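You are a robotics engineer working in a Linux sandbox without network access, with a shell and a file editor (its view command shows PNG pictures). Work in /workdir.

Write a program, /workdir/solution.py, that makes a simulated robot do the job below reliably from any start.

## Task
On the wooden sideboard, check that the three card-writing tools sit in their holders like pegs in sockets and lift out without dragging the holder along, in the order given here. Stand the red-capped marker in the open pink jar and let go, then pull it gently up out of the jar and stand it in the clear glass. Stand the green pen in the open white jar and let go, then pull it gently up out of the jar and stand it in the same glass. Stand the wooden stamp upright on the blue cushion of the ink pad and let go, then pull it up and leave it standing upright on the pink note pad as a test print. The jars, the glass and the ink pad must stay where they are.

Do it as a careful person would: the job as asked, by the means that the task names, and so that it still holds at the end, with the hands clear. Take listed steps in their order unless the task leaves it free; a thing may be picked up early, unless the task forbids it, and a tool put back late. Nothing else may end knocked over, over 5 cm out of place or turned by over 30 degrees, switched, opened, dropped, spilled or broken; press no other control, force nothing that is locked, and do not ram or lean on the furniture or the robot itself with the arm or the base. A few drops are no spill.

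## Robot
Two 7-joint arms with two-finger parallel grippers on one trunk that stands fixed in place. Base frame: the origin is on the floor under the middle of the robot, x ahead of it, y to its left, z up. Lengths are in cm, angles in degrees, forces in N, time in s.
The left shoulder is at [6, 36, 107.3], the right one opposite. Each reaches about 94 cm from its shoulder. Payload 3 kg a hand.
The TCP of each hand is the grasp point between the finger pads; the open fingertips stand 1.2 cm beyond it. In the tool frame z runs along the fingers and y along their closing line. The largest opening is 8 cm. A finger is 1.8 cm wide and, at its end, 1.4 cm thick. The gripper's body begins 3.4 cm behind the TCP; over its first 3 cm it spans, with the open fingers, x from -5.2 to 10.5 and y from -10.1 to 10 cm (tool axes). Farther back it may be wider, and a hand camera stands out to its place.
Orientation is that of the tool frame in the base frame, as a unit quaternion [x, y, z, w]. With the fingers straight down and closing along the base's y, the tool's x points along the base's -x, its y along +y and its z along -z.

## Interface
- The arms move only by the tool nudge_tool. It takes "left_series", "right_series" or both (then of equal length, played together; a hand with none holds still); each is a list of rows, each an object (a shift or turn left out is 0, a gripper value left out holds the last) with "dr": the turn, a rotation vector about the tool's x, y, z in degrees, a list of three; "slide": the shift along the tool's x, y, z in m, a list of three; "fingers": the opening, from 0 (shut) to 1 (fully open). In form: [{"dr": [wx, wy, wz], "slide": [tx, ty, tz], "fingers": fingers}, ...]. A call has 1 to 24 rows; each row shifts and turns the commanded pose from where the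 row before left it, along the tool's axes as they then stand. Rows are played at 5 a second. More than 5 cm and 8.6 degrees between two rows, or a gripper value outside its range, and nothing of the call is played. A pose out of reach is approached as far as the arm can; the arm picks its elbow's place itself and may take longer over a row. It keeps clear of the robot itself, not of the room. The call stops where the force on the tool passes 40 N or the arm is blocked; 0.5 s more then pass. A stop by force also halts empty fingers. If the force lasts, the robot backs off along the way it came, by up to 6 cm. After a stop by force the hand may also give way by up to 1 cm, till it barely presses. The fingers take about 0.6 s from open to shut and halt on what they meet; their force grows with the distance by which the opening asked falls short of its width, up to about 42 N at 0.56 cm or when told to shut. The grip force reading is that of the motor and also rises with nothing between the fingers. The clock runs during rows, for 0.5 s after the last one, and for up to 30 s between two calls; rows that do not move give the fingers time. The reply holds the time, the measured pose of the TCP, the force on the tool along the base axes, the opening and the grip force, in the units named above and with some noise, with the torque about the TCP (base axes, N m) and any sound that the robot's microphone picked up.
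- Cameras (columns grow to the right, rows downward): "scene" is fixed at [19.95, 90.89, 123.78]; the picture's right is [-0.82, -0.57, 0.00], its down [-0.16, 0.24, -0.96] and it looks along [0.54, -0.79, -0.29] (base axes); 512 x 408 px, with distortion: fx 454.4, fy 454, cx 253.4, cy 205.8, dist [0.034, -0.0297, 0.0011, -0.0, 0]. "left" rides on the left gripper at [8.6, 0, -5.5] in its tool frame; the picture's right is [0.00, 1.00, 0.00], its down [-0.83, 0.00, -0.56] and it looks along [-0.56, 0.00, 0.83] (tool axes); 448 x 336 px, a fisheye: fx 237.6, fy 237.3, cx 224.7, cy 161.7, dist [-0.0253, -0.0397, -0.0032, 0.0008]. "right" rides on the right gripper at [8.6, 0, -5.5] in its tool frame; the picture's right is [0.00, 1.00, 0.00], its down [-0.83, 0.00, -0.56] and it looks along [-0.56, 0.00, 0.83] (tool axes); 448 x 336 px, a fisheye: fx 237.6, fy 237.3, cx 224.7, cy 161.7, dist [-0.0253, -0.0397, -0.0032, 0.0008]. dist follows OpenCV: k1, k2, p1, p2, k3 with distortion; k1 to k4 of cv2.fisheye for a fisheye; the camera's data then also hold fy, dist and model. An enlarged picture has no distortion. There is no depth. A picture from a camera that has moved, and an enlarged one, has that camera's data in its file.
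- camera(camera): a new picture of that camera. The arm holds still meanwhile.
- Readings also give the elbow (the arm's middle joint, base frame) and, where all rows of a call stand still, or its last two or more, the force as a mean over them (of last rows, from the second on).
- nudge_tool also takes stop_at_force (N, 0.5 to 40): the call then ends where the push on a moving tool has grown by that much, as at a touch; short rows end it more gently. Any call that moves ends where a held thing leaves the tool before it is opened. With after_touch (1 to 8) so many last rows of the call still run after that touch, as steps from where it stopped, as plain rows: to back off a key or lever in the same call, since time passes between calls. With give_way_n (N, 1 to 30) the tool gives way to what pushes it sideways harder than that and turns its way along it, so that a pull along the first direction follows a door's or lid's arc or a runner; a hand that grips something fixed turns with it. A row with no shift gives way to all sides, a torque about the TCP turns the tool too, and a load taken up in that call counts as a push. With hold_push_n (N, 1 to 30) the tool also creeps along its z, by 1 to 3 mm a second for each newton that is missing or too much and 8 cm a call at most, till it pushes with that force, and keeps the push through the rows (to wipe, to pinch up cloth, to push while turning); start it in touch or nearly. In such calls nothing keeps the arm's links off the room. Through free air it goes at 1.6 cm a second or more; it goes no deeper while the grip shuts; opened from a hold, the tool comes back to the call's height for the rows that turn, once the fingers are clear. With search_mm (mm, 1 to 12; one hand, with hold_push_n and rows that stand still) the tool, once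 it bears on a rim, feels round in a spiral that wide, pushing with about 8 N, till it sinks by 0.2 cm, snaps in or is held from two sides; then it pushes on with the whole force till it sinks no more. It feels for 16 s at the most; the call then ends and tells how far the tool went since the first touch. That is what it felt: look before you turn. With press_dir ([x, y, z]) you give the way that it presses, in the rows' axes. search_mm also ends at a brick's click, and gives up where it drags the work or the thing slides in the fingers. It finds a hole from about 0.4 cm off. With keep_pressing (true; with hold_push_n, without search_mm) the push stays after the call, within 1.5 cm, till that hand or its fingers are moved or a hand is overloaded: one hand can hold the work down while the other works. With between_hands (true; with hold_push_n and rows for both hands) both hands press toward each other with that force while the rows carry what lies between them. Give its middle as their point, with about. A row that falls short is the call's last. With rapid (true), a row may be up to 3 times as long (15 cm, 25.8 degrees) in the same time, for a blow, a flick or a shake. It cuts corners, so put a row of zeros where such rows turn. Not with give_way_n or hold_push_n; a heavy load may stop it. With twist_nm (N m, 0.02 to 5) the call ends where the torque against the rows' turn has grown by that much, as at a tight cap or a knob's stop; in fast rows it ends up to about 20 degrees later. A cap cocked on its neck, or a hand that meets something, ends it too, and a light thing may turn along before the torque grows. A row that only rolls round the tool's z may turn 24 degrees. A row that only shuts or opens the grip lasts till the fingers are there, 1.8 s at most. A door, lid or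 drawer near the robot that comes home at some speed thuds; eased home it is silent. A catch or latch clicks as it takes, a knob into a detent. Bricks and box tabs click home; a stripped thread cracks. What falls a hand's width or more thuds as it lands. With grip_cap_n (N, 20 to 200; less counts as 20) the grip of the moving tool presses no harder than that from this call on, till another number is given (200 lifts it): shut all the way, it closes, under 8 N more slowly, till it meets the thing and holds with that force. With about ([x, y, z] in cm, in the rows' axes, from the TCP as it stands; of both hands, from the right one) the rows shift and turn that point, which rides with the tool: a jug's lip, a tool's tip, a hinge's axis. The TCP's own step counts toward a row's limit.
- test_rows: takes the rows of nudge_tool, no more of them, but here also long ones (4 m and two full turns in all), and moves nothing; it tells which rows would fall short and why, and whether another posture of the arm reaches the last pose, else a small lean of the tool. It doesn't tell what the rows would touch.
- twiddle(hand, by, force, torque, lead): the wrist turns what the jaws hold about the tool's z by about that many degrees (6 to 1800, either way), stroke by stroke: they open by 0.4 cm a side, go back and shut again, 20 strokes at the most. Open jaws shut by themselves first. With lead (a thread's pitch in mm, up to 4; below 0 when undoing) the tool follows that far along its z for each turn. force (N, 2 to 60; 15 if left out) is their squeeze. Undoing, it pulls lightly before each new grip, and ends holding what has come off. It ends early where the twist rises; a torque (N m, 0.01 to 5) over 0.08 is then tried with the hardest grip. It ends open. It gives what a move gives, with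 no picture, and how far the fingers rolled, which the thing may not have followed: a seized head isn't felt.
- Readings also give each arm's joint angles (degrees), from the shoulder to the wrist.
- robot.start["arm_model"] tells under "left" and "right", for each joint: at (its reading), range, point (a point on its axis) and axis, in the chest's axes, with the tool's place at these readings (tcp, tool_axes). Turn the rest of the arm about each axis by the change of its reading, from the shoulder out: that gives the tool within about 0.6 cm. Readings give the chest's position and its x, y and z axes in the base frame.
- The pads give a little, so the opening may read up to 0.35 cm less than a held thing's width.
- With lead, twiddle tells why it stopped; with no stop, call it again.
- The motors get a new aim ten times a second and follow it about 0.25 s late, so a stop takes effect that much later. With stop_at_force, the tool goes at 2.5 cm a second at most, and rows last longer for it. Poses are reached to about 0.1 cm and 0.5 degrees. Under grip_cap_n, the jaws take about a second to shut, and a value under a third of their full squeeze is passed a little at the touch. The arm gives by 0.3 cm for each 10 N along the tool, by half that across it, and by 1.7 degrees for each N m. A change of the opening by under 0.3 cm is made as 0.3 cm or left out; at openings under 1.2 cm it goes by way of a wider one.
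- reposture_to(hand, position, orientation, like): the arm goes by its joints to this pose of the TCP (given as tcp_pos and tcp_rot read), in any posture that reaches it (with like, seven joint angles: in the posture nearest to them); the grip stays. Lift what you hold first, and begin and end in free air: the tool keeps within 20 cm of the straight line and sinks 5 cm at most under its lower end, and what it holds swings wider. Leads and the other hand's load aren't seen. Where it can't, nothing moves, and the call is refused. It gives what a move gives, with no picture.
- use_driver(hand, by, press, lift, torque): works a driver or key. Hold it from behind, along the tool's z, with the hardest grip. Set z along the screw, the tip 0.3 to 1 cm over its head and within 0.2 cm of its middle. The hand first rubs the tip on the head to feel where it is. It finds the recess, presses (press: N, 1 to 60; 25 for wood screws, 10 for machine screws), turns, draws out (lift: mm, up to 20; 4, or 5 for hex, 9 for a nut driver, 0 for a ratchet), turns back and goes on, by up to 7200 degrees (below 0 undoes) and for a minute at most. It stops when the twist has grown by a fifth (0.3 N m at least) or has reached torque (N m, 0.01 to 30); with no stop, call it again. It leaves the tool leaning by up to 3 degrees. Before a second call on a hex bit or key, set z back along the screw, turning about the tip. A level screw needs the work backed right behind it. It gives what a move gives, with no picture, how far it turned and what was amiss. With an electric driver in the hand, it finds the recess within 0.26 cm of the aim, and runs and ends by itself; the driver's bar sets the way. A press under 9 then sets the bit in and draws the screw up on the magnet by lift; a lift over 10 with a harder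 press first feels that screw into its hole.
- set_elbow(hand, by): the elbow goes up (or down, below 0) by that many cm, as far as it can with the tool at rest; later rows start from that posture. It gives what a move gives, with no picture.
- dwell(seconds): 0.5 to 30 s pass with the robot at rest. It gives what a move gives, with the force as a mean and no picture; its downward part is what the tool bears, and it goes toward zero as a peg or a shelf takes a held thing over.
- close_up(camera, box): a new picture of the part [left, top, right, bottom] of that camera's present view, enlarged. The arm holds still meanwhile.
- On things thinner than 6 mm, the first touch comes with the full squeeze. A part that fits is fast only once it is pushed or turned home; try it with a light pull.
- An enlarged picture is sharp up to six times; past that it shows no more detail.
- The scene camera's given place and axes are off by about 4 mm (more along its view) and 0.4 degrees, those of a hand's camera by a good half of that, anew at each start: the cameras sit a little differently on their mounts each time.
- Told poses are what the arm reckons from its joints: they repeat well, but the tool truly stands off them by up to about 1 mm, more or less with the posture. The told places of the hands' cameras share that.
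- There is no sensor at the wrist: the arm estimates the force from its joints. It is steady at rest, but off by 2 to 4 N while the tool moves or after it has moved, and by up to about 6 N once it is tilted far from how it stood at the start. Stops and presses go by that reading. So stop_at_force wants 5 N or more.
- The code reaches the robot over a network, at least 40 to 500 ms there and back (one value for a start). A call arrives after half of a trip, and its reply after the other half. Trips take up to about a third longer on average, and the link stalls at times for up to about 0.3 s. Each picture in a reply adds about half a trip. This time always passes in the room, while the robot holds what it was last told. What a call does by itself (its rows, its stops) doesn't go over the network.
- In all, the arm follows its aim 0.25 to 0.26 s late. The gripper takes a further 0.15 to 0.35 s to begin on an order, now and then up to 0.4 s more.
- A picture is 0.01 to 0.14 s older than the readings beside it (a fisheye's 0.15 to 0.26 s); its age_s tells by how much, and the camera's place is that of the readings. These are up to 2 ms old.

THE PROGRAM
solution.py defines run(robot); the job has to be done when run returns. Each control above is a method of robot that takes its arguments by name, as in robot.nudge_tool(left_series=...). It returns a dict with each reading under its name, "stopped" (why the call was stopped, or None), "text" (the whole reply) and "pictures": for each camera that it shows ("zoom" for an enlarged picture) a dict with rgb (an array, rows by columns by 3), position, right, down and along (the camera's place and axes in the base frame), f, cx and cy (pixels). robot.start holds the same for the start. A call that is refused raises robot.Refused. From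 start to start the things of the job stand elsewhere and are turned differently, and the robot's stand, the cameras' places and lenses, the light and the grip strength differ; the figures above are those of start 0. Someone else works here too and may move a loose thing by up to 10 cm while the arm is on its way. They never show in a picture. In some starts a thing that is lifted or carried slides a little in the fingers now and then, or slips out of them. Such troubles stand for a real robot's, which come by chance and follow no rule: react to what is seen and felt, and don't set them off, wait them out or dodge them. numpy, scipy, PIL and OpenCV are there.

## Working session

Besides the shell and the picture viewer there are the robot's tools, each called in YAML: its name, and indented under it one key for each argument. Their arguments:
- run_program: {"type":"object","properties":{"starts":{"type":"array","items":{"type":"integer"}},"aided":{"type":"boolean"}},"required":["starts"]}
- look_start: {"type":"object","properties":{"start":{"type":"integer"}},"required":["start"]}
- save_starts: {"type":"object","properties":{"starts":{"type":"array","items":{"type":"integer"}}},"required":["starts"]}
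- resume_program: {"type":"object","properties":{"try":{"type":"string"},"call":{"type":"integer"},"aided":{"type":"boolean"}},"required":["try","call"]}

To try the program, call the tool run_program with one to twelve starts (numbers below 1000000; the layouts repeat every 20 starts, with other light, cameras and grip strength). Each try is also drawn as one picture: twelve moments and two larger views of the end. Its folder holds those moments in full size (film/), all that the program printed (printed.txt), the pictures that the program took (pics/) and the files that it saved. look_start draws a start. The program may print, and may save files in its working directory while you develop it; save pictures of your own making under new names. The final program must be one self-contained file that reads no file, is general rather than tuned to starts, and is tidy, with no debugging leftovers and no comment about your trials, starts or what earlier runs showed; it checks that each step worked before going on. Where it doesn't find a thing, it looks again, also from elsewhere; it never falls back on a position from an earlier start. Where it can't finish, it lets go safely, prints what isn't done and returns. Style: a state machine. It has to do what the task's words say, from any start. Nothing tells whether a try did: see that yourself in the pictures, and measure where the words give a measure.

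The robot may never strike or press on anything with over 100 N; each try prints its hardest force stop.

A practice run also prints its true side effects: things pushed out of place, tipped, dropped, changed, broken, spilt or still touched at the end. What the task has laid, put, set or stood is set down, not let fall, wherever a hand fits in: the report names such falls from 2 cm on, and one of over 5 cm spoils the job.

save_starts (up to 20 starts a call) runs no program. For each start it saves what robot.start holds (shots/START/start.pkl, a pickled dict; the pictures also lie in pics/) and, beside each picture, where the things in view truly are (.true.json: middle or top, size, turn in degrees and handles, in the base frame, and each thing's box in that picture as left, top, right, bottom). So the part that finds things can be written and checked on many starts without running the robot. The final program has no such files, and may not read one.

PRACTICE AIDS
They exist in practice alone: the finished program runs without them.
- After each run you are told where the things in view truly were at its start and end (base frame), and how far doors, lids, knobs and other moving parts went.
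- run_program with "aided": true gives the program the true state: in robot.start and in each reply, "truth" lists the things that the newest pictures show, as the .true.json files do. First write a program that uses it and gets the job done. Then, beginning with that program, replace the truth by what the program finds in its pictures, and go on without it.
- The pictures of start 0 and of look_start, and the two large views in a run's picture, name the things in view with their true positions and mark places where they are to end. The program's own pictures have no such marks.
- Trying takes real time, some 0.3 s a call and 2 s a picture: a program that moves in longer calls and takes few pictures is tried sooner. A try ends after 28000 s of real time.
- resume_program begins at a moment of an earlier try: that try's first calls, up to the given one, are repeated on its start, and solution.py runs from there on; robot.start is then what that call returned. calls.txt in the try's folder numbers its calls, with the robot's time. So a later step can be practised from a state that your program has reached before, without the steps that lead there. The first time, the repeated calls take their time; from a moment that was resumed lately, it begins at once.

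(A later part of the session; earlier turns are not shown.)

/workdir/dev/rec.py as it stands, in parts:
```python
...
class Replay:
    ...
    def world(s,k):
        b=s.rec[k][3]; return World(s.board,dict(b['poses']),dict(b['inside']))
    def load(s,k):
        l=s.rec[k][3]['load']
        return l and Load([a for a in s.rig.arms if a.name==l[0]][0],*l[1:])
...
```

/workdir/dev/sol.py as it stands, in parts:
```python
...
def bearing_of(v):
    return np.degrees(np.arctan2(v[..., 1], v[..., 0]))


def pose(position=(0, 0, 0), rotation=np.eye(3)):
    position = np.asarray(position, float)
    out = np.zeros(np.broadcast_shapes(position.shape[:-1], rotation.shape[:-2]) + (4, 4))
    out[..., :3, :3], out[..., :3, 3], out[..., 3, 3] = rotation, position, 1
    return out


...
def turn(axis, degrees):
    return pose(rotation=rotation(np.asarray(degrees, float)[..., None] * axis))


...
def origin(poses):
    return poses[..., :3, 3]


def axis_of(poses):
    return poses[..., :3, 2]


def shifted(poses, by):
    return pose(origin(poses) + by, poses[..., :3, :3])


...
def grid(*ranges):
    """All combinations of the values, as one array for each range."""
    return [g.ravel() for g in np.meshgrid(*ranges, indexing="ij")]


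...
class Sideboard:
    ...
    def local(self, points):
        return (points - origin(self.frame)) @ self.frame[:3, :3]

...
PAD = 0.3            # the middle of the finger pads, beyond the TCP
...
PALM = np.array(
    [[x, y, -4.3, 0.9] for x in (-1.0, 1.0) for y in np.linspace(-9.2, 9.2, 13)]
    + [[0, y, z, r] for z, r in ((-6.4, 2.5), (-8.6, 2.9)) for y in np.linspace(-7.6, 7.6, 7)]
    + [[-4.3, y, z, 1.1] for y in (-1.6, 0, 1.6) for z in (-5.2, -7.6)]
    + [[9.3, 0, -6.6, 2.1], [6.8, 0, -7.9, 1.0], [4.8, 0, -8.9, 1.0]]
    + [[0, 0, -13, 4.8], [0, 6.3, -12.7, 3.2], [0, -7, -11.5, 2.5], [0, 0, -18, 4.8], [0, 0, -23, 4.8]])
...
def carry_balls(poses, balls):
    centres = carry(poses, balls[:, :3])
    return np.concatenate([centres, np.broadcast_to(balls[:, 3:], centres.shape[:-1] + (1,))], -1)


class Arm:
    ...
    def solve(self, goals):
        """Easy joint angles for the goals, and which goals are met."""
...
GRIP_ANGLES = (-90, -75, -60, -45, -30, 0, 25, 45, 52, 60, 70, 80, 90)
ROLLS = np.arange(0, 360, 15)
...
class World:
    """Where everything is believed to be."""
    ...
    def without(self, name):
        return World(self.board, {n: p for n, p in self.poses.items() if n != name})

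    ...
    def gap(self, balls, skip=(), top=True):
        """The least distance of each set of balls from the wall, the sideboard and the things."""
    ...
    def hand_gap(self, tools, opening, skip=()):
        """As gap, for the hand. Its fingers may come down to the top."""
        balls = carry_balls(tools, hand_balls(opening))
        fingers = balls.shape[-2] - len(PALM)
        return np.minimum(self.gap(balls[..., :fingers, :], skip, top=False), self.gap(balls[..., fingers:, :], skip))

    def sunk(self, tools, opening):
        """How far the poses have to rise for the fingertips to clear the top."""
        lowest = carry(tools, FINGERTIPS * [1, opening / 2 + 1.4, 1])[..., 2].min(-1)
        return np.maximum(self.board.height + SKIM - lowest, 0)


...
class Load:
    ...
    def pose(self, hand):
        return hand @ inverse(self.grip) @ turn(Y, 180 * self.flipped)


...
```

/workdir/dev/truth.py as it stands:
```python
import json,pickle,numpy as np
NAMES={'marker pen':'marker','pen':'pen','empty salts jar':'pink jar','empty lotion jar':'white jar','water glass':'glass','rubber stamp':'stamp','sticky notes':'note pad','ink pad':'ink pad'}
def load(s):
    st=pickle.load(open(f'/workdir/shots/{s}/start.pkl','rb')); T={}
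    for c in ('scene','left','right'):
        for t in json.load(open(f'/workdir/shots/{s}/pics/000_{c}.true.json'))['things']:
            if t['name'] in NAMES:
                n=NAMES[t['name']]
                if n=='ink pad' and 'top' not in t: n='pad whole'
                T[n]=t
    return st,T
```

```bash
cd /workdir && cat dev/hook.py dev/rec.py dev/sh1.py dev/d1.py dev/lg dev/sub.py; ls runs
```

```text
# ======================= development hook (aided runs) =======================
import pickle, time, traceback
NAMES={'marker pen':'marker','pen':'pen','empty salts jar':'pink jar','empty lotion jar':'white jar','water glass':'glass','rubber stamp':'stamp','sticky notes':'note pad','ink pad':'ink pad'}
_LOG=open('log.txt','w'); _REC=[]; _T={}; _J=[None]
def L(*a):
    j=_J[0]; print('%6.1f c%-3d'%(j.rig.readings['clock'] if j else 0,len(_REC)-1),*a,file=_LOG,flush=True)
def _truth(r):
    for t in r.get('truth') or []:
        n=NAMES.get(t['name'])
        if n and (n!='ink pad' or 'top' in t):
            old=_T.get(n); _T[n]=t
            j=_J[0]
            if old and j and not (j.rig.load and j.rig.load.name==n):
                d=norm(_c(old)-_c(t))
                if d>0.25: L('   TRUTH',n,'moved %.1f'%d,_c(old),'->',_c(t),'yaw',old['yaw'],t['yaw'],'tilt',t.get('tilt'))
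def _c(t): return np.array(t.get('centre',t.get('top')),float)
def _err(n,P):
    t=_T.get(n)
    if not t: return ''
    c=origin(P) if n!='stamp' else carry(P,np.array([[0,0,3.85]]))[0]
    e=c-_c(t)
    if n not in TOOLS: e[2]=0
    s='err %s'%np.round(e,1)
    if n in STICKS: s+=' yaw %d/%d slope %d/%d'%(bearing_of(axis_of(P)),t['yaw'],np.degrees(np.arcsin(axis_of(P)[2])),t['tilt'])
    elif n not in CUPS:
        sym={'stamp':180,'note pad':90}.get(n,360); s+=' dyaw %d'%((bearing_of(P[:3,0])-t['yaw']+sym/2)%sym-sym/2)
        if n=='stamp': s+=' tilt %d/%d'%(np.degrees(np.arccos(min(1,axis_of(P)[2]))),t['tilt'])
    return s
class _Proxy:
    def __init__(s,robot):
        s.robot=robot; s.start=robot.start; s.Refused=robot.Refused; s.rec('start',{},robot.start)
    def rec(s,name,args,r):
        r2={k:v for k,v in r.items() if k!='text'}
        if name not in('camera','start'): r2.pop('pictures',None)
        j=_J[0]
        _REC.append((name,args,r2,None if not j else dict(poses=dict(j.world.poses),inside=dict(j.world.inside),load=j.rig.load and (j.rig.load.arm.name,j.rig.load.name,j.rig.load.grip,j.rig.load.flipped))))
        _truth(r)
        if r.get('stopped'): L('   stopped:',r['stopped'][:150])
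        if 'sound' in r.get('text','') or 'heard' in r.get('text',''): L('   TEXT',[l for l in r['text'].split('\n') if 'sound' in l or 'heard' in l])
    def __getattr__(s,name):
        def f(**a):
            try: r=getattr(s.robot,name)(**a)
            except s.Refused as e:
                L('   REFUSED',name,e,{k:np.round(v,1).tolist() for k,v in a.items() if k in('position','like')},[_J[0].rig.joints(x).tolist() for x in _J[0].rig.arms if x.name==a.get('hand')]); raise
            s.rec(name,a,r); return r
        return f
def _wrap(cls,name,after=None,before=None):
    f=getattr(cls,name)
    def g(self,*a,**k):
        if before: before(self,*a,**k)
        r=f(self,*a,**k)
        if after: after(self,r,*a,**k)
        return r
    setattr(cls,name,g)
def _gd(g):
    f=g[:3,:3].T@-Z
    return 's%.1f b%d'%(g[2,3],round(np.degrees(np.arctan2(f[0],f[2]))))
for _s in State:
    if _s is not State.DONE: _wrap(Job,_s.value,before=lambda j,_s=_s:L(_s.name,j.step,'cpu %.0f'%time.process_time()))
_wrap(Job,'after',before=lambda j,st,sb:L('!!! SETBACK',st.name,sb))
_wrap(Job,'choose',after=lambda j,r:r is State.APPROACH and L('   pick',j.pick.arm.name,_gd(j.pick.grip),'cost %.1f open %.1f flip %d'%(j.pick.cost,j.pick.opening,j.pick.flipped)))
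_wrap(Job,'grasp',after=lambda j,r:L('   width',j.rig.opening(j.pick.arm),'plan',_err(j.step[0],j.rig.load.pose(j.rig.tool(j.pick.arm)))))
_wrap(Job,'carry',after=lambda j,r:L('   place %.1f'%j.place.cost,j.seats.holder,r.name))
_wrap(Job,'set_down',after=lambda j,r:L('   seated',_err(j.step[0],j.rig.load.pose(j.rig.tool(j.pick.arm))),'vs seat',np.round(origin(j.rig.tool(j.pick.arm))-origin(j.place.seat@j.rig.load.grip),1),_T.get(j.step[0],{}).get('foot_top_z')))
_wrap(Lookout,'note',before=lambda l,n,s,blur=np.inf:L('     note',n,'in',s.holder,'score %.2f seen %.1f blur %.0f'%(s.score,s.seen,blur),_err(n,s.pose)))
_wrap(Lookout,'measure',after=lambda l,r,n:L('    measured',n,r))
_wrap(Lookout,'tell_jars_apart',before=lambda l:L('    redness',[round(float(redness(l.proof[j],l.world.poses[j])),2) for j in JARS]))
_in_hand=in_hand
def in_hand(views,load,hand):
    g=_in_hand(views,load,hand)
    L('    in hand w',_J[0].rig.opening(load.arm),_gd(load.grip),_err(load.name,load.pose(hand))[:24],'kept' if g is load.grip else '| NEW '+_gd(g)+' '+_err(load.name,Load(load.arm,load.name,g,load.flipped).pose(hand))[:24])
    return g
def run(robot):
    t=time.time()
    try:
        j=Job(_Proxy(robot)); _J[0]=j; j.run()
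    except Exception:
        L(traceback.format_exc()); raise
    finally:
        L('END real %.0f cpu %.0f'%(time.time()-t,time.process_time())); pickle.dump(_REC,open('rec.pkl','wb'))
from lib import *
def load_rec(run): return pickle.load(open(f'/workdir/runs/{run}/rec.pkl','rb'))
class Replay:
    def __init__(s,run):
        s.rec=load_rec(run); s.start=s.rec[0][2]
        class R: pass
        r=R(); r.start=s.start; r.Refused=Exception
        s.rig=Rig(r)
        s.board=find_sideboard([s.rig.view(s.start['pictures'],c) for c,p in s.start['pictures'].items()])
    def at(s,k):
        for i in range(k+1): s.rig.readings.update(s.rec[i][2])
    def view(s,k):
        s.at(k); name,a,r,b=s.rec[k]; c=a['camera']
        return s.rig.view(r['pictures'],c).classify(s.board.spots(2.0))
    def world(s,k):
        b=s.rec[k][3]; return World(s.board,dict(b['poses']),dict(b['inside']))
    def load(s,k):
        l=s.rec[k][3]['load']
        return l and Load([a for a in s.rig.arms if a.name==l[0]][0],*l[1:])
    def truth(s,k):
        T={}
        for i in range(k+1):
            for t in s.rec[i][2].get('truth') or []:
                n=truth.NAMES.get(t['name'])
                if n and (n!='ink pad' or 'top' in t): T[n]=t
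        return T
    def cams(s,hand=True): return [k for k,x in enumerate(s.rec) if x[0]=='camera' and (x[1]['camera']!='scene')==hand]
def full_pose(n,t,H=82.0):
    if n in STICKS:
        d=compass(t['yaw'])*np.cos(np.radians(t['tilt']))+Z*np.sin(np.radians(t['tilt']))
        return aimed(np.array(t['centre'],float),d)
    return true_pose(n,t,H)
def outline_px(view,outline,P): return view.project(view.trace(outline,P[None])[0][0])
def crop(view,centre,half,items,size=400,img=None):
    c=view.project(np.array(centre,float)); k=size/(2*half)
    M=np.array([[k,0,size/2-k*c[0]],[0,k,size/2-k*c[1]]])
    im=cv2.warpAffine(np.ascontiguousarray((view.rgb if img is None else img).astype(np.uint8)[...,::-1]),M,(size,size),flags=cv2.INTER_CUBIC)
    for outline,P,col in items:
        for p in outline_px(view,outline,P):
            q=M@np.r_[p,1]; cv2.circle(im,(int(round(q[0])),int(round(q[1]))),1,col,-1)
    return im
def sheet(ims,cols,out):
    while len(ims)%cols: ims.append(np.zeros_like(ims[0]))
    cv2.imwrite(out,np.vstack([np.hstack(ims[i:i+cols]) for i in range(0,len(ims),cols)]))
from rec import *
# usage: sh1.py run k1,k2,...   full pictures with believed outlines
run=sys.argv[1]; R=Replay(run); ims=[]
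for k in map(int,sys.argv[2].split(',')):
    R.at(k); c=R.rec[k][1]['camera']; v=R.rig.view(R.rec[k][2]['pictures'],c); w=R.world(min(k+1,len(R.rec)-1))
    im=cv2.resize(np.ascontiguousarray(v.rgb.astype(np.uint8)[...,::-1]),None,fx=1.25,fy=1.25,interpolation=cv2.INTER_CUBIC)[:420,:560].copy()
    items=list(w.poses.items()); ld=R.load(min(k+1,len(R.rec)-1))
    if ld: items.append((ld.name,ld.pose(R.rig.tool(ld.arm))))
    if len(sys.argv)<4:
      for n,P in items:
        for p in outline_px(v,MODELS[n].outline,P): cv2.circle(im,(int(p[0]*1.25),int(p[1]*1.25)),0,(0,255,0) if n in TOOLS else (255,255,0),-1)
    cv2.putText(im,f'c{k}',(3,14),0,.5,(0,255,0)); ims.append(im)
sheet(ims,3,'/workdir/dev/t.png')
from rec import *
import sol
R=Replay('009_start5'); w=R.world(197); arms=R.rig.arms
print(w.inside, origin(w.poses['stamp']), w.poses['stamp'][:3,:3].round(2))
for a in arms:
    ps=picks(a,w,'stamp'); print(a.name,len(ps),[(describe(p.grip),round(p.cost,1)) for p in ps[-6:]])
    for p in ps[-3:]:
        print(best_place(a,w,'stamp',p.grip,pad_seats(w,'note pad')))
#!/bin/sh
# lg run from_call to_call
awk -v a=$2 -v b=$3 '{c=substr($2,2)+0; if(c>=a&&c<=b) print}' /workdir/runs/$1/log.txt | sed 's/stopped in row/row/; s/; the commanded.*//; s/ in None//; s/  */ /g' | cut -c1-${4:-175}
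def sub(p,pairs):
    p='/workdir/'+p; s=open(p).read()
    for a,b in pairs:
        if isinstance(a,tuple):
            i=s.index(a[0]); j=s.index(a[1],i) if a[1] else len(s); s=s[:i]+b+s[j:]
        else:
            assert s.count(a)==1,(p,a,s.count(a)); s=s.replace(a,b)
    open(p,'w').write(s)
002_start0
003_start0
006_start0
007_start0
008_start1
008_start2
008_start3
008_start4
008_start5
008_start6
009_start1
009_start10
009_start11
009_start12
009_start13
009_start14
009_start15
009_start5
009_start6
009_start7
009_start8
009_start9
010_start13
```

```bash
cd /workdir && export OMP_NUM_THREADS=1 && cat dev/lib.py && dev/lg 009_start5 150 260 | head -120
```

```text
import glob,sys,types
sys.path.insert(0,'/workdir/dev')
def source(): return ''.join(open(f).read() for f in sorted(glob.glob('/workdir/src/*.py')))
open('/workdir/dev/sol.py','w').write(source())
from sol import *
import truth, pickle, time
def tool_of(r,h): return pose(r[h+'_tcp_pos'],Rotation.from_quat(r[h+'_tcp_rot']).as_matrix())
def robot_balls(st,r=None):
    r=r or st
    return np.vstack([b for h in ('left','right') for b in (Arm(h,st).balls(np.array(r[h+'_joint angles'])),carry_balls(tool_of(r,h),hand_balls(r[h+'_grip_width'])))])
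def true_pose(n,t,H=82.0):
    c=np.array(t.get('centre',t.get('top')),float); c[2]=H
    return pose(c)@turn(Z,t['yaw'])@MODELS[n].restings[0]
def true_world(s):
    st,T=truth.load(s)
    b=find_sideboard([View(p,robot_balls(st)) for p in st['pictures'].values()])
    w=World(b,{n:true_pose(n,T[n]) for n in MODELS})
    return st,w,[Arm(h,st) for h in ('left','right')]
def describe(g):
    f=g[:3,:3].T@-Z
    return 's%.1f b%d'%(g[2,3],round(np.degrees(np.arctan2(f[0],f[2]))))
def rest_of(w,n,h,seat):
    cup=MODELS[h]; base=origin(w.poses[h]); d=unit(axis_of(seat)*[1,1,0]); r=MODELS[n].radius
    return standing(n,base-(cup.bore-r)*d+Z*(cup.floor+.2),base+(cup.mouth-r)*d+Z*cup.top)
def plan_all(w,arms):
    out=''
    for n,h in (('marker','pink jar'),('marker','glass'),('pen','white jar'),('pen','glass'),('stamp','ink pad'),('stamp','note pad')):
        for k in range(3):
            t=time.time()
            seats=cup_seats(w,arms,n,h) if h in CUPS else pad_seats(w,h)
            p,c=best_pick(arms,w,n,seats,lambda p:0)
            if p is None or (c>7 and k==0 and w.inside.get(n) is None):
                s2=spare_seats(w,arms,n,h); p2,c2=best_pick(arms,w,n,s2,lambda p:0)
                if p2 is not None:
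                    pl=best_place(p2.arm,w,n,p2.grip,s2); w.poses[n]=pl.seat; w.inside.pop(n,None)
                    out+=' |STAGE(%.1f) %s %s %.1f'%(c,p2.arm.name[0],describe(p2.grip),c2); continue
                if p is None: return out+' |FAIL '+n+' '+h
            pl=best_place(p.arm,w,n,p.grip,seats)
            out+=' |%s %s %.1f+%.1f %.0fs'%(p.arm.name[0],describe(p.grip),p.cost,pl.cost,time.time()-t)
            w.poses[n]=rest_of(w,n,h,pl.seat) if h in CUPS else pl.seat; w.inside[n]=h
            break
        else: return out+' |FAIL '+n+' '+h
    return out
 282.6 c151 in hand w 2.76 s6.3 b25 err [ 0. 0.5 -0.1] dya | NEW s6.5 b24 err [ 0.2 -0. -0.3] dya
 282.6 c151 place 0.0 ink pad SET_DOWN
 282.6 c151 SET_DOWN ('stamp', 'ink pad') cpu 55
 287.1 c154 stopped: row 14 (left hand): the force on the tool changed by as much as was asked
 291.7 c157 seated err [ 0.2 -0.2 -0.2] dyaw 0 tilt 0/1 vs seat [-0. 0.1 -0.1] [83.4, 91.2]
 291.7 c157 LET_GO ('stamp', 'ink pad') cpu 55
 294.3 c158 note stamp in ink pad score 0.00 seen 0.0 blur inf err [ 0.3 -0.2 -0.1] dyaw 0 tilt 0/0
 298.0 c159 CHECK ('stamp', 'ink pad') cpu 55
 299.3 c161 note stamp in ink pad score 0.98 seen 1.0 blur inf err [ 0.2 0. -0.1] dyaw -8 tilt 0/0
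 299.3 c161 note stamp in ink pad score 0.98 seen 1.0 blur 34 err [ 0.1 0.1 -0.1] dyaw -9 tilt 0/0
 299.3 c161 measured stamp True
 299.3 c161 CHOOSE ('stamp', 'ink pad') cpu 57
 303.7 c163 note note pad score 1.25 seen 1.0 blur inf err [0.1 0.3 0. ] dyaw 0
 303.7 c163 note note pad score 1.25 seen 1.0 blur 34 err [0.1 0.3 0. ] dyaw 0
 303.7 c163 measured note pad True
 303.7 c163 pick left s6.3 b25 cost 0.1 open 6.0 flip 0
 303.7 c163 APPROACH ('stamp', 'note pad') cpu 58
 308.6 c166 note ink pad score 0.77 seen 1.0 blur 29 err [-0.2 -0.1 0. ] dyaw 0
 308.6 c166 note stamp in ink pad score 0.99 seen 1.0 blur 20 err [ 0.3 -0. -0.1] dyaw -7 tilt 0/0
 308.6 c166 GRASP ('stamp', 'note pad') cpu 58
 316.8 c169 width 2.8 plan err [ 0.2 -0.1 -0.2] dyaw -7 tilt 0/1
 316.8 c169 LIFT ('stamp', 'note pad') cpu 58
 321.1 c172 in hand w 2.8 s6.3 b25 err [ 0.2 -0.1 -0.2] dya | NEW s6.1 b29 err [ 0.2 -0. -0. ] dya
 321.1 c172 note ink pad score 1.01 seen 0.8 blur 27 err [-0.2 -0.1 0. ] dyaw 0
 321.1 c172 CARRY ('stamp', 'note pad') cpu 60
 324.7 c174 TRUTH ink pad moved 0.8 [82.4 5.6 83.4] -> [83.1 5.3 83.4] yaw -180.0 -176.0 tilt None
 324.7 c174 stopped: stopped (left hand): the held thing left the tool
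 324.7 c174 TEXT ['heard: thud']
 326.5 c174 !!! SETBACK CARRY the left arm was stopped on its way (stopped (left hand): the held thing left the tool
 326.5 c174 RECOVER ('stamp', 'note pad') cpu 60
 326.5 c174 note stamp score 0.00 seen 0.0 blur inf err [-3. -7.2 1.9] dyaw 42 tilt 0/96
 326.5 c175 TRUTH stamp moved 0.7 [72.7 8.5 83.9] -> [72.9 8.1 83.4] yaw -42.0 -44.0 tilt 89
 328.1 c175 CHOOSE ('stamp', 'note pad') cpu 60
 329.8 c177 note stamp score 0.82 seen 0.7 blur inf err [-0.2 0.9 2.4] dyaw 68 tilt 0/89
 329.8 c177 note note pad score 1.26 seen 1.0 blur inf err [0.3 0.2 0. ] dyaw 0
 329.8 c177 note note pad score 1.26 seen 1.0 blur 34 err [0.3 0.2 0. ] dyaw 0
 329.8 c177 measured note pad True
 332.9 c179 note stamp score 1.12 seen 1.0 blur inf err [0.3 0.3 0.1] dyaw 0 tilt 89/89
 338.6 c182 note note pad score 1.25 seen 1.0 blur 25 err [-0.1 0.1 0. ] dyaw 0
 338.6 c182 note stamp score 0.98 seen 2.0 blur inf err [ 0.2 0.2 -0.1] dyaw 1 tilt 87/89
 338.6 c182 note stamp score 0.98 seen 2.0 blur 34 err [ 0.2 0.2 -0.1] dyaw 1 tilt 86/89
 338.6 c182 measured stamp True
 338.6 c182 !!! SETBACK CHOOSE there is no way to take the stamp
 338.6 c182 RECOVER ('stamp', 'note pad') cpu 67
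 338.6 c182 CHOOSE ('stamp', 'note pad') cpu 67
 343.6 c184 note note pad score 1.26 seen 1.0 blur inf err [-0.1 -0.2 0. ] dyaw 0
 343.6 c184 note note pad score 1.26 seen 1.0 blur 34 err [-0.1 -0.2 0. ] dyaw 0
 343.6 c184 measured note pad True
 345.1 c186 note note pad score 1.26 seen 0.9 blur 25 err [0.1 0. 0. ] dyaw 0
 345.1 c186 note stamp score 0.87 seen 1.0 blur inf err [ 0.3 0.2 -0.1] dyaw 0 tilt 86/89
 351.6 c189 note stamp score 0.97 seen 2.0 blur inf err [ 0.4 0.3 -0.2] dyaw 0 tilt 84/89
 351.6 c189 note stamp score 0.97 seen 2.0 blur 34 err [ 0.4 0.3 -0.2] dyaw 0 tilt 84/89
 351.6 c189 measured stamp True
 351.6 c189 !!! SETBACK CHOOSE there is no way to take the stamp
 351.6 c189 RECOVER ('stamp', 'note pad') cpu 72
 351.6 c189 CHOOSE ('stamp', 'note pad') cpu 72
 356.7 c191 note note pad score 1.26 seen 1.0 blur inf err [0.2 0.1 0. ] dyaw 0
 356.7 c191 note note pad score 1.26 seen 1.0 blur 34 err [0.2 0.1 0. ] dyaw 0
 356.7 c191 measured note pad True
 358.5 c193 note stamp score 1.13 seen 1.0 blur inf err [0.4 0.4 0.1] dyaw -1 tilt 89/89
 364.4 c196 note note pad score 1.25 seen 0.8 blur 23 err [-0. -0. 0.] dyaw 0
 364.4 c196 note stamp score 0.94 seen 2.0 blur inf err [ 0.4 0.3 -0.3] dyaw 1 tilt 85/89
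 364.4 c196 note stamp score 0.92 seen 2.0 blur 34 err [ 0.3 0.2 -0.1] dyaw 0 tilt 85/89
 364.4 c196 measured stamp True
 364.4 c196 !!! SETBACK CHOOSE there is no way to take the stamp
 364.4 c196 RECOVER ('stamp', 'note pad') cpu 76
 364.4 c196 CHOOSE ('stamp', 'note pad') cpu 76
 368.1 c198 note note pad score 1.25 seen 1.0 blur inf err [-0.1 -0.2 0. ] dyaw 0
 368.1 c198 note note pad score 1.25 seen 1.0 blur 34 err [-0.1 -0.2 0. ] dyaw 0
 368.1 c198 measured note pad True
 369.6 c200 note note pad score 1.26 seen 0.9 blur 25 err [ 0.1 -0.1 0. ] dyaw 0
 369.6 c200 note stamp score 0.84 seen 1.0 blur inf err [ 0.3 0.1 -0.1] dyaw 1 tilt 85/89
 375.9 c203 note stamp score 0.96 seen 2.0 blur inf err [ 0.3 0.1 -0. ] dyaw 0 tilt 84/89
 375.9 c203 note stamp score 0.96 seen 2.0 blur 34 err [ 0.3 0.1 -0. ] dyaw 0 tilt 84/89
 375.9 c203 measured stamp True
 375.9 c203 !!! SETBACK CHOOSE there is no way to take the stamp
 375.9 c203 RECOVER ('stamp', 'note pad') cpu 80
 375.9 c203 CHOOSE ('stamp', 'note pad') cpu 80
 379.9 c205 note note pad score 1.26 seen 1.0 blur inf err [0.3 0.2 0. ] dyaw 0
 379.9 c205 note note pad score 1.26 seen 1.0 blur 34 err [0.3 0.2 0. ] dyaw 0
 379.9 c205 measured note pad True
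 381.7 c207 note stamp score 1.13 seen 1.0 blur inf err [0.3 0.3 0.1] dyaw -1 tilt 89/89
 387.5 c210 note note pad score 1.25 seen 0.8 blur 23 err [-0.1 -0. 0. ] dyaw 0
 387.5 c210 note stamp score 0.93 seen 2.0 blur inf err [ 0.3 0.1 -0.1] dyaw 0 tilt 86/89
 387.5 c210 note stamp score 0.93 seen 2.0 blur 34 err [ 0.3 0.1 -0.1] dyaw 0 tilt 86/89
 387.5 c210 measured stamp True
 387.5 c210 !!! SETBACK CHOOSE there is no way to take the stamp
 387.5 c210 RECOVER ('stamp', 'note pad') cpu 83
 387.5 c210 CHOOSE ('stamp', 'note pad') cpu 83
 391.2 c212 note note pad score 1.26 seen 1.0 blur inf err [-0.1 -0.2 0. ] dyaw 0
 391.2 c212 note note pad score 1.26 seen 1.0 blur 34 err [-0.1 -0.2 0. ] dyaw 0
 391.2 c212 measured note pad True
 392.7 c214 note note pad score 1.26 seen 0.9 blur 25 err [ 0. -0.1 0. ] dyaw 0
 392.7 c214 note stamp score 0.77 seen 1.0 blur inf err [-1.2 -1.2 2.4] dyaw -28 tilt 0/89
 392.7 c214 note stamp score 0.77 seen 1.0 blur 34 err [-1.2 -1.2 2.4] dyaw -28 tilt 0/89
 392.7 c214 measured stamp True
 392.7 c214 pick left s6.3 b0 cost 0.0 open 6.0 flip 0
 392.7 c214 APPROACH ('stamp', 'note pad') cpu 85
 401.3 c218 note ink pad score 0.81 seen 1.0 blur 26 err [-0.1 -0.3 0. ] dyaw 0
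 401.3 c218 CHOOSE ('stamp', 'note pad') cpu 86
 402.7 c220 note stamp score 1.09 seen 1.0 blur inf err [0.3 0.5 0.1] dyaw 0 tilt 89/89
 407.0 c222 note stamp score 1.01 seen 2.0 blur inf err [ 0.4 0.3 -0.2] dyaw 0 tilt 85/89
 407.0 c222 note stamp score 1.01 seen 2.0 blur 34 err [ 0.4 0.3 -0.2] dyaw 0 tilt 85/89
 407.0 c222 measured stamp True
 407.0 c222 !!! SETBACK CHOOSE there is no way to take the stamp
 407.0 c222 RECOVER ('stamp', 'note pad') cpu 89
 407.0 c222 CHOOSE ('stamp', 'note pad') cpu 89
 410.9 c224 note note pad score 1.25 seen 1.0 blur inf err [-0.1 0. 0. ] dyaw 0
 410.9 c224 note note pad score 1.25 seen 1.0 blur 34 err [-0.1 0. 0. ] dyaw 0
 410.9 c224 measured note pad True
 412.4 c226 note note pad score 1.26 seen 1.0 blur 26 err [-0. 0.2 0. ] dyaw 0
 412.4 c226 note stamp score 0.89 seen 1.0 blur inf err [0. 0.2 0.1] dyaw 0 tilt 89/89
 418.3 c229 note stamp score 0.90 seen 2.0 blur inf err [ 0.3 0.2 -0.8] dyaw 0 tilt 96/89
 418.3 c229 note stamp score 0.90 seen 2.0 blur 34 err [ 0.3 0.1 -0.8] dyaw 0 tilt 96/89
 418.3 c229 measured stamp True
 418.3 c229 !!! SETBACK CHOOSE there is no way to take the stamp
 418.3 c229 RECOVER ('stamp', 'note pad') cpu 92
 418.3 c229 CHOOSE ('stamp', 'note pad') cpu 92
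 418.3 c229 REVIEW ('stamp', 'note pad') cpu 92
 422.4 c231 note marker in glass score 1.14 seen 1.0 blur inf err [ 0.5 -0. 0.7] yaw 42/-59 slope 81/56
```

```bash
cd /workdir && export OMP_NUM_THREADS=1 && for r in 10 12 13; do echo == $r; grep -n "stamp'" runs/009_start$r/log.txt | head -1; awk '/stamp., .ink pad/{f=1} f' runs/009_start$r/log.txt | grep -v "note \(glass\|pink\|white\|pen\|marker\)" | sed 's/stopped in row/row/; s/; the commanded.*//; s/ in None//; s/  */ /g' | cut -c1-150 | grep -i "pick\|width\|in hand\|SETBACK\|seated\|TRUTH\|TEXT\|note stamp"; done
```

```text
== 10
152: 269.8 c143 APPROACH ('stamp', 'ink pad') cpu 50
 279.0 c147 note stamp score 0.97 seen 1.0 blur 20 err [ 0.1 -0.2 0. ] dyaw 0 tilt 0/0
 287.4 c150 width 2.81 plan err [ 0.1 -0.3 -0.1] dyaw -1 tilt 0/1
 291.8 c153 in hand w 2.81 s6.3 b0 err [ 0.1 -0.2 -0. ] dya kept
 297.8 c158 in hand w 2.81 s6.3 b0 err [-0.2 -0.2 -0.1] dya | NEW s5.8 b-4 err [ 0.2 -0.1 0.4] dya
 305.2 c164 seated err [ 0.2 -0.1 0.4] dyaw 0 tilt 0/6 vs seat [0. 0. 0.7] [83.4, 91.7]
 307.9 c165 note stamp in ink pad score 0.00 seen 0.0 blur inf err [ 0.2 -0.5 0.8] dyaw 0 tilt 0/0
 313.0 c168 note stamp in ink pad score 0.86 seen 1.0 blur inf err [-0.2 -0.4 0.8] dyaw 0 tilt 0/0
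 313.0 c168 note stamp in ink pad score 0.83 seen 1.0 blur 34 err [ 0. -0.6 0.8] dyaw 1 tilt 0/0
 318.6 c171 pick left s6.3 b25 cost 0.1 open 6.0 flip 0
 327.1 c175 note stamp in ink pad score 0.83 seen 1.0 blur 20 err [0.7 0.3 0.8] dyaw 1 tilt 0/0
 336.1 c178 width 2.78 plan err [0.6 0.5 0.6] dyaw 1 tilt 0/1
 338.5 c179 !!! SETBACK LIFT the left hand ended 4.9 cm and 0 degrees short (row 10 (left hand): the held thing left the tool
 338.5 c179 note stamp score 0.00 seen 0.0 blur inf err [ 0.6 0.4 -1.4] dyaw 51 tilt 0/0
 347.9 c185 note stamp in ink pad score 1.00 seen 1.0 blur inf err [ 0.5 -0. 0. ] dyaw 0 tilt 0/0
 347.9 c185 note stamp in ink pad score 1.00 seen 1.0 blur 34 err [ 0.5 -0. 0. ] dyaw 0 tilt 0/0
 347.9 c185 pick left s6.3 b25 cost 0.1 open 6.0 flip 0
 354.5 c188 note stamp in ink pad score 0.94 seen 1.0 blur 20 err [ 0.6 -0.4 0. ] dyaw 0 tilt 0/0
 363.4 c191 width 2.81 plan err [ 0.5 -0.4 -0. ] dyaw 0 tilt 0/0
 367.7 c194 in hand w 2.81 s6.3 b25 err [ 0.6 -0.4 0. ] dya | NEW s6.3 b22 err [ 0.1 -0.1 0. ] dya
 373.8 c199 in hand w 2.81 s6.3 b22 err [-0.1 -0.2 -0.1] dya kept
 382.0 c205 seated err [-0. -0.1 -0. ] dyaw -1 tilt 0/1 vs seat [0. 0.1 0.1] [83.1, 90.9]
 384.8 c206 note stamp in note pad score 0.00 seen 0.0 blur inf err [-0.1 -0.2 0.2] dyaw -1 tilt 0/0
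 390.4 c209 note stamp in note pad score 0.73 seen 1.0 blur inf err [-0.2 -0.2 0. ] dyaw 0 tilt 0/0
 390.4 c209 note stamp in note pad score 0.73 seen 1.0 blur 34 err [-0.2 -0.2 0. ] dyaw 0 tilt 0/0
== 12
146: 266.1 c141 APPROACH ('stamp', 'ink pad') cpu 51
 272.5 c144 note stamp score 1.09 seen 1.0 blur 20 err [0. 0.3 0. ] dyaw 0 tilt 0/0
 280.8 c147 width 2.77 plan err [ 0.1 0.3 -0. ] dyaw 0 tilt 0/0
 282.4 c148 !!! SETBACK LIFT the left hand ended 6.3 cm and 0 degrees short (row 6 (left hand): the held thing left the tool
 282.4 c148 note stamp score 0.00 seen 0.0 blur inf err [-0.5 -5. 2.4] dyaw 11 tilt 0/89
 292.5 c154 note stamp score 1.14 seen 1.0 blur inf err [0.3 0.4 0.1] dyaw 0 tilt 89/89
 298.5 c157 note stamp score 1.11 seen 2.0 blur inf err [-0. 0.4 -0.2] dyaw 0 tilt 89/89
 298.5 c157 note stamp score 1.11 seen 2.0 blur 34 err [-0. 0.4 -0.2] dyaw 0 tilt 89/89
 298.5 c157 pick left s6.0 b-90 cost 2.6 open 6.0 flip 0
 304.6 c160 note stamp score 1.09 seen 3.0 blur 20 err [-0. 0.4 -0.1] dyaw 0 tilt 90/89
 313.2 c163 width 2.81 plan err [ 0. 0.4 -0.2] dyaw -1 tilt 90/90
 318.0 c166 in hand w 2.81 s6.0 b-90 err [-0. 0.4 -0.2] dya kept
 325.2 c171 in hand w 2.81 s6.0 b-90 err [-0. 0. 0.5] dya | NEW s6.2 b-86 err [0.1 0.4 0.3] dyaw -
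 332.9 c177 seated err [0. 0.4 0.3] dyaw -4 tilt 0/7 vs seat [ 0. -0. 0.6] [83.4, 91.8]
 335.7 c178 note stamp in ink pad score 0.00 seen 0.0 blur inf err [-0.2 0.9 0.7] dyaw -4 tilt 0/0
 345.6 c183 note stamp in ink pad score 0.94 seen 1.0 blur inf err [0.1 0.2 0. ] dyaw 1 tilt 0/0
 345.6 c183 note stamp in ink pad score 0.94 seen 1.0 blur 34 err [0.1 0.2 0. ] dyaw 1 tilt 0/0
 349.4 c185 pick left s6.3 b25 cost 0.1 open 6.0 flip 0
 354.9 c188 note stamp in ink pad score 0.98 seen 1.0 blur 20 err [0.2 0. 0. ] dyaw 0 tilt 0/0
 363.6 c191 width 2.77 plan err [ 0.1 -0.1 -0.1] dyaw 0 tilt 0/0
 368.1 c194 in hand w 2.77 s6.3 b25 err [ 0.1 0. -0.1] dya | NEW s6.0 b32 err [-0. 0. 0.1] dya
 375.2 c199 in hand w 2.77 s6.0 b32 err [-0.1 -0.2 0.4] dya kept
 382.3 c205 seated err [-0.1 -0.1 0.4] dyaw 2 tilt 0/6 vs seat [-0. 0. 0.6] [83.0, 91.3]
 384.9 c206 note stamp in note pad score 0.00 seen 0.0 blur inf err [-0.3 0.3 0.7] dyaw 2 tilt 0/0
 390.1 c209 note stamp in note pad score 0.89 seen 1.0 blur inf err [-0.1 0.1 0. ] dyaw 0 tilt 0/0
 390.1 c209 note stamp in note pad score 0.89 seen 1.0 blur 34 err [-0.1 0.1 0. ] dyaw 0 tilt 0/0
== 13
142: 257.0 c138 APPROACH ('stamp', 'ink pad') cpu 45
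 268.8 c143 note stamp score 0.96 seen 1.0 blur 20 err [-0.1 -0.1 0. ] dyaw 0 tilt 0/0
 277.1 c146 width 2.76 plan err [ 0. -0. 0.] dyaw 0 tilt 0/1
 279.2 c147 !!! SETBACK LIFT the right hand ended 4.8 cm and 0 degrees short (row 9 (right hand): the held thing left the tool
 279.2 c147 note stamp score 0.00 seen 0.0 blur inf err [-0.6 -0.1 -0.1] dyaw -24 tilt 0/0
 286.2 c151 note stamp score 1.02 seen 1.0 blur 40 err [0. 0. 0.] dyaw -2 tilt 0/0
 288.6 c153 note stamp score 0.97 seen 1.0 blur inf err [-0.1 0.1 0. ] dyaw 0 tilt 0/0
 288.6 c153 note stamp score 0.97 seen 1.0 blur 34 err [-0.1 0.1 0. ] dyaw 0 tilt 0/0
 288.6 c153 pick right s6.3 b0 cost 0.0 open 6.0 flip 0
 297.6 c157 note stamp score 0.98 seen 1.0 blur 20 err [0. 0. 0.] dyaw 1 tilt 0/0
 306.0 c160 width 2.76 plan err [0.1 0.1 0. ] dyaw 2 tilt 0/0
 310.4 c163 in hand w 2.76 s6.3 b0 err [-0. 0.1 -0. ] dya kept
 317.1 c168 in hand w 2.76 s6.3 b0 err [-0.1 0.1 -0. ] dya kept
 325.7 c174 seated err [-0. -0. 0.] dyaw 1 tilt 0/0 vs seat [ 0. -0.1 0.1] [83.5, 91.2]
 328.4 c175 note stamp in ink pad score 0.00 seen 0.0 blur inf err [-0. -0. 0.1] dyaw 1 tilt 0/0
 333.3 c178 note stamp in ink pad score 0.89 seen 1.0 blur inf err [0.2 0.1 0. ] dyaw 2 tilt 0/0
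 333.3 c178 note stamp in ink pad score 0.89 seen 1.0 blur 34 err [0.2 0.1 0. ] dyaw 2 tilt 0/0
 336.4 c180 pick right s6.3 b0 cost 0.0 open 6.0 flip 0
 343.5 c184 note stamp in ink pad score 0.96 seen 1.0 blur 20 err [-0.4 0. 0. ] dyaw 0 tilt 0/0
 351.7 c187 width 2.76 plan err [-0.4 0.2 -0.1] dyaw 0 tilt 0/1
 356.1 c190 in hand w 2.76 s6.3 b0 err [-0.4 0.3 -0.1] dya kept
 363.1 c194 in hand w 2.76 s6.3 b0 err [ 0.3 0.1 -0.1] dya kept
 371.7 c200 seated err [ 0.3 -0. -0.1] dyaw 0 tilt 0/1 vs seat [ 0. -0. 0.] [83.1, 90.8]
 374.5 c201 note stamp in note pad score 0.00 seen 0.0 blur inf err [ 0.3 -0. 0.1] dyaw 0 tilt 0/0
 379.6 c204 note stamp in note pad score 1.01 seen 1.0 blur inf err [ 0. -0.1 0. ] dyaw 2 tilt 0/0
 379.6 c204 note stamp in note pad score 1.01 seen 1.0 blur 34 err [ 0. -0.1 0. ] dyaw 2 tilt 0/0
```

```bash
cd /workdir/dev && export OMP_NUM_THREADS=1 && cat > d2.py <<'E'
from rec import *
import sol
R=Replay('009_start5'); w=R.world(183); arms=R.rig.arms
np.set_printoptions(precision=2,suppress=True,linewidth=200)
for n,p in w.poses.items(): print(n,origin(p),bearing_of(p[:3,0]).round(),axis_of(p))
print(w.board.bearing, w.board.local(origin(w.poses['stamp'])))
name='stamp'; where=w.poses[name]
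for play in (1.6,0.9):
  flip, height, angle, roll = grid([False], (6.0,), GRIP_ANGLES, ROLLS[::6])
  tools = where @ turn(Z, roll) @ pose(np.outer(height, Z)) @ turn(Y, 180 - angle) @ pose(-PAD * Z)
  op=2*(1.42+play)
  rise=w.sunk(tools,op); tools=shifted(tools,np.outer(rise,Z))
  others=w.without(name)
  g0=World(w.board, {name: where}).gap(carry_balls(tools, PALM), top=False) + 1
  g1=others.hand_gap(tools,op)
  for i in range(len(tools)):
    if rise[i]<0.95 and tools[i,2,2]<-0.3:
        print(play,angle[i],roll[i],'rise %.2f own %.1f others %.1f'%(rise[i],g0[i],g1[i]),{n:round(float(World(w.board,{n:p}).hand_gap(tools[i],op)),1) for n,p in others.poses.items() if World(w.board,{n:p}).hand_gap(tools[i],op)<1},[bool(a.solve(tools[i:i+1])[1][0]) for a in arms])
E
python3 d2.py; python3 sh1.py 009_start5 179,182,186
```

```text
pink jar [93.93  9.32 82.  ] 0.0 [0. 0. 1.]
white jar [79.49 20.22 82.  ] 0.0 [0. 0. 1.]
glass [76.96 41.56 82.  ] 0.0 [0. 0. 1.]
ink pad [82.16  5.48 82.  ] -180.0 [0. 0. 1.]
note pad [60.58 -0.35 82.  ] 53.0 [0. 0. 1.]
marker [77.23 40.66 88.79] 5.0 [ 0.29 -0.48  0.83]
pen [75.55 42.93 88.72] -180.0 [ 0.57  0.1  -0.82]
stamp [70.49  5.5  83.13] -43.0 [0.68 0.73 0.05]
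0.0 [-26.51   5.5    1.13]
1.6 -90 270 rise 0.00 own 3.3 others -1.1 {'white jar': 0.1, 'ink pad': -1.1} [True, False]
1.6 -75 270 rise 0.00 own 2.9 others -1.6 {'white jar': -1.6, 'ink pad': -1.1} [True, False]
1.6 -60 270 rise 0.00 own 2.6 others -1.7 {'white jar': -1.7, 'ink pad': -1.2} [True, False]
1.6 -45 270 rise 0.00 own 2.6 others -1.7 {'pink jar': -1.7, 'white jar': -1.7, 'glass': -1.7, 'ink pad': -1.7, 'note pad': -1.7, 'marker': -1.7, 'pen': -1.7} [True, False]
1.6 -30 270 rise 0.00 own 2.6 others -4.7 {'pink jar': -4.7, 'white jar': -4.7, 'glass': -4.7, 'ink pad': -4.7, 'note pad': -4.7, 'marker': -4.7, 'pen': -4.7} [False, False]
1.6 25 90 rise 0.00 own 2.6 others -3.8 {'pink jar': -0.9, 'white jar': -3.8, 'glass': -0.9, 'ink pad': -1.2, 'note pad': -0.9, 'marker': -0.9, 'pen': -0.9} [False, False]
1.6 45 90 rise 0.00 own 2.6 others -1.2 {'white jar': -1.1, 'ink pad': -1.2} [True, False]
1.6 52 90 rise 0.00 own 2.6 others -1.2 {'white jar': -0.7, 'ink pad': -1.2} [True, False]
1.6 60 90 rise 0.00 own 2.6 others -1.2 {'white jar': -0.1, 'ink pad': -1.2} [True, False]
1.6 70 90 rise 0.00 own 2.8 others -1.2 {'white jar': 1.0, 'ink pad': -1.2} [True, False]
1.6 80 90 rise 0.00 own 3.0 others -1.1 {'ink pad': -1.1} [True, False]
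1.6 90 90 rise 0.00 own 3.3 others -1.1 {'ink pad': -1.1} [True, False]
0.9 -90 270 rise 0.00 own 3.3 others -1.1 {'white jar': 0.1, 'ink pad': -1.1} [True, False]
0.9 -75 270 rise 0.00 own 2.9 others -1.6 {'white jar': -1.6, 'ink pad': -1.0} [True, False]
0.9 -60 270 rise 0.00 own 2.6 others -1.7 {'white jar': -1.7, 'ink pad': -0.9} [True, False]
0.9 -45 270 rise 0.00 own 2.6 others -1.7 {'pink jar': -1.7, 'white jar': -1.7, 'glass': -1.7, 'ink pad': -1.7, 'note pad': -1.7, 'marker': -1.7, 'pen': -1.7} [True, False]
0.9 -30 270 rise 0.00 own 2.6 others -4.7 {'pink jar': -4.7, 'white jar': -4.7, 'glass': -4.7, 'ink pad': -4.7, 'note pad': -4.7, 'marker': -4.7, 'pen': -4.7} [False, False]
0.9 25 90 rise 0.00 own 2.6 others -3.8 {'pink jar': -0.9, 'white jar': -3.8, 'glass': -0.9, 'ink pad': -0.9, 'note pad': -0.9, 'marker': -0.9, 'pen': -0.9} [False, False]
0.9 45 90 rise 0.00 own 2.6 others -1.1 {'white jar': -1.1, 'ink pad': -0.8} [True, False]
0.9 52 90 rise 0.00 own 2.6 others -0.9 {'white jar': -0.7, 'ink pad': -0.9} [True, False]
0.9 60 90 rise 0.00 own 2.6 others -0.9 {'white jar': -0.1, 'ink pad': -0.9} [True, False]
0.9 70 90 rise 0.00 own 2.8 others -1.0 {'white jar': 1.0, 'ink pad': -1.0} [True, False]
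0.9 80 90 rise 0.00 own 3.0 others -1.0 {'ink pad': -1.0} [True, False]
0.9 90 90 rise 0.00 own 3.3 others -1.1 {'ink pad': -1.1} [True, False]
```

View /workdir/dev/t.png

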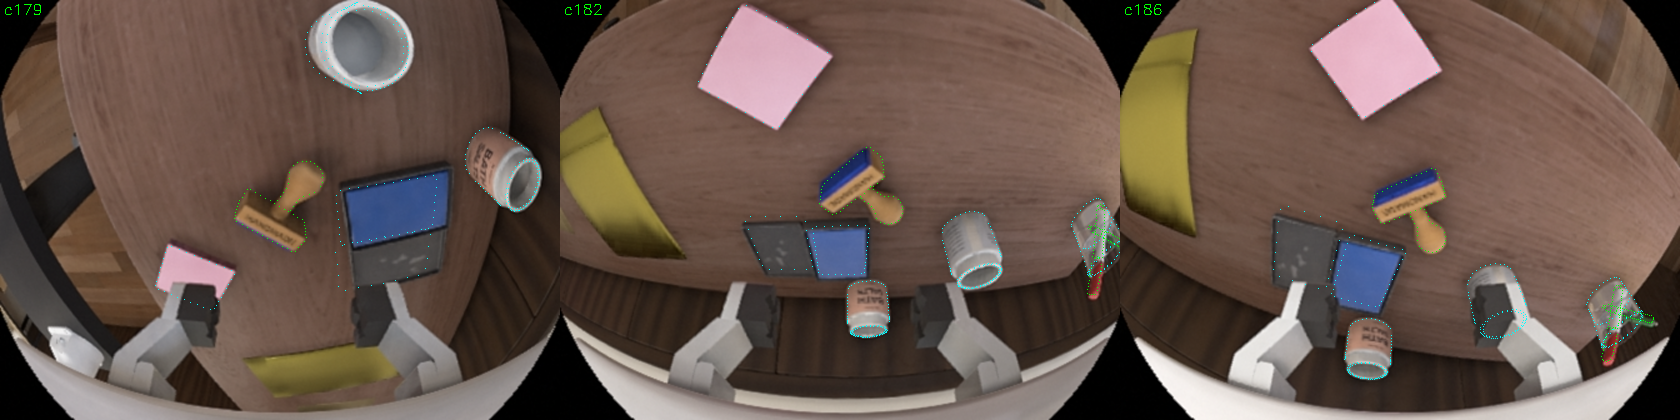

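```bash
cd /workdir && ls shots | head -50 | tr '\n' ' '; python3 - <<'E'
import cv2,numpy as np,glob,json
ims=[]
for s in (1,5,8,12,16,19):
    f=glob.glob(f'/workdir/shots/{s}/pics/*scene.png')[0]; ims.append(cv2.imread(f))
cv2.imwrite('/workdir/dev/t.png',np.vstack([np.hstack(ims[:3]),np.hstack(ims[3:])]))
names={}
for f in glob.glob('/workdir/shots/*/pics/*.true.json'):
    d=json.load(open(f)); d=d if isinstance(d,list) else d.get('things',d)
    for t in d: names.setdefault(t['name'],[]).append(t)
for n,v in names.items(): print(n,len(v),v[0])
E
```

```text
0 1 10 11 12 13 14 15 16 17 18 19 2 20 21 22 23 24 25 26 27 28 29 3 30 31 32 33 34 35 36 37 38 39 4 40 41 42 43 44 45 46 47 48 49 5 50 51 52 53 marker pen 180 {'name': 'marker pen', 'centre': [64.3, 16.5, 82.9], 'size': [13.5, 2.0, 1.8], 'yaw': 105.0, 'tilt': 0, 'foot_top_z': [82.0, 83.8], 'box': [238, 241, 287, 270]}
empty salts jar 180 {'name': 'empty salts jar', 'centre': [76.3, 14.0, 85.4], 'size': [6.0, 6.0, 6.9], 'yaw': 16.0, 'tilt': 0, 'foot_top_z': [82.0, 88.9], 'box': [306, 218, 338, 260]}
water glass 180 {'name': 'water glass', 'centre': [75.7, 29.6, 86.6], 'size': [8.0, 7.8, 9.2], 'yaw': 51.0, 'tilt': 0, 'foot_top_z': [82.0, 91.2], 'box': [268, 187, 304, 236]}
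pen 180 {'name': 'pen', 'centre': [59.7, 35.9, 82.5], 'size': [14.2, 1.2, 1.0], 'yaw': -131.0, 'tilt': 0, 'foot_top_z': [82.0, 83.0], 'box': [196, 220, 223, 240]}
empty lotion jar 180 {'name': 'empty lotion jar', 'centre': [79.9, 41.5, 85.4], 'size': [6.0, 6.0, 6.9], 'yaw': 49.0, 'tilt': 0, 'foot_top_z': [82.0, 88.9], 'box': [268, 185, 291, 215]}
rubber stamp 180 {'name': 'rubber stamp', 'centre': [55.8, -25.1, 85.8], 'size': [6.2, 2.9, 7.7], 'yaw': -12.0, 'tilt': 0, 'foot_top_z': [82.0, 89.7], 'box': [301, 328, 357, 394]}
ink pad 360 {'name': 'ink pad', 'top': [83.3, 0.0, 83.4], 'size': [9.6, 5.8], 'yaw': -77.0}
sticky notes 180 {'name': 'sticky notes', 'centre': [67.0, -0.1, 82.5], 'size': [7.6, 7.6, 1.0], 'yaw': 148.0, 'tilt': 0, 'foot_top_z': [82.0, 83.0], 'box': [289, 275, 336, 301]}
narrow bubble mailer 87 {'name': 'narrow bubble mailer', 'centre': [75.4, -22.0, 82.3], 'corners': [[87.0, -11.7, 82.3], [61.1, -14.4, 82.3], [63.0, -32.3, 82.3], [88.9, -29.6, 82.3]], 'top_z': 82.5, 'box': [338, 298, 515, 406]}
```

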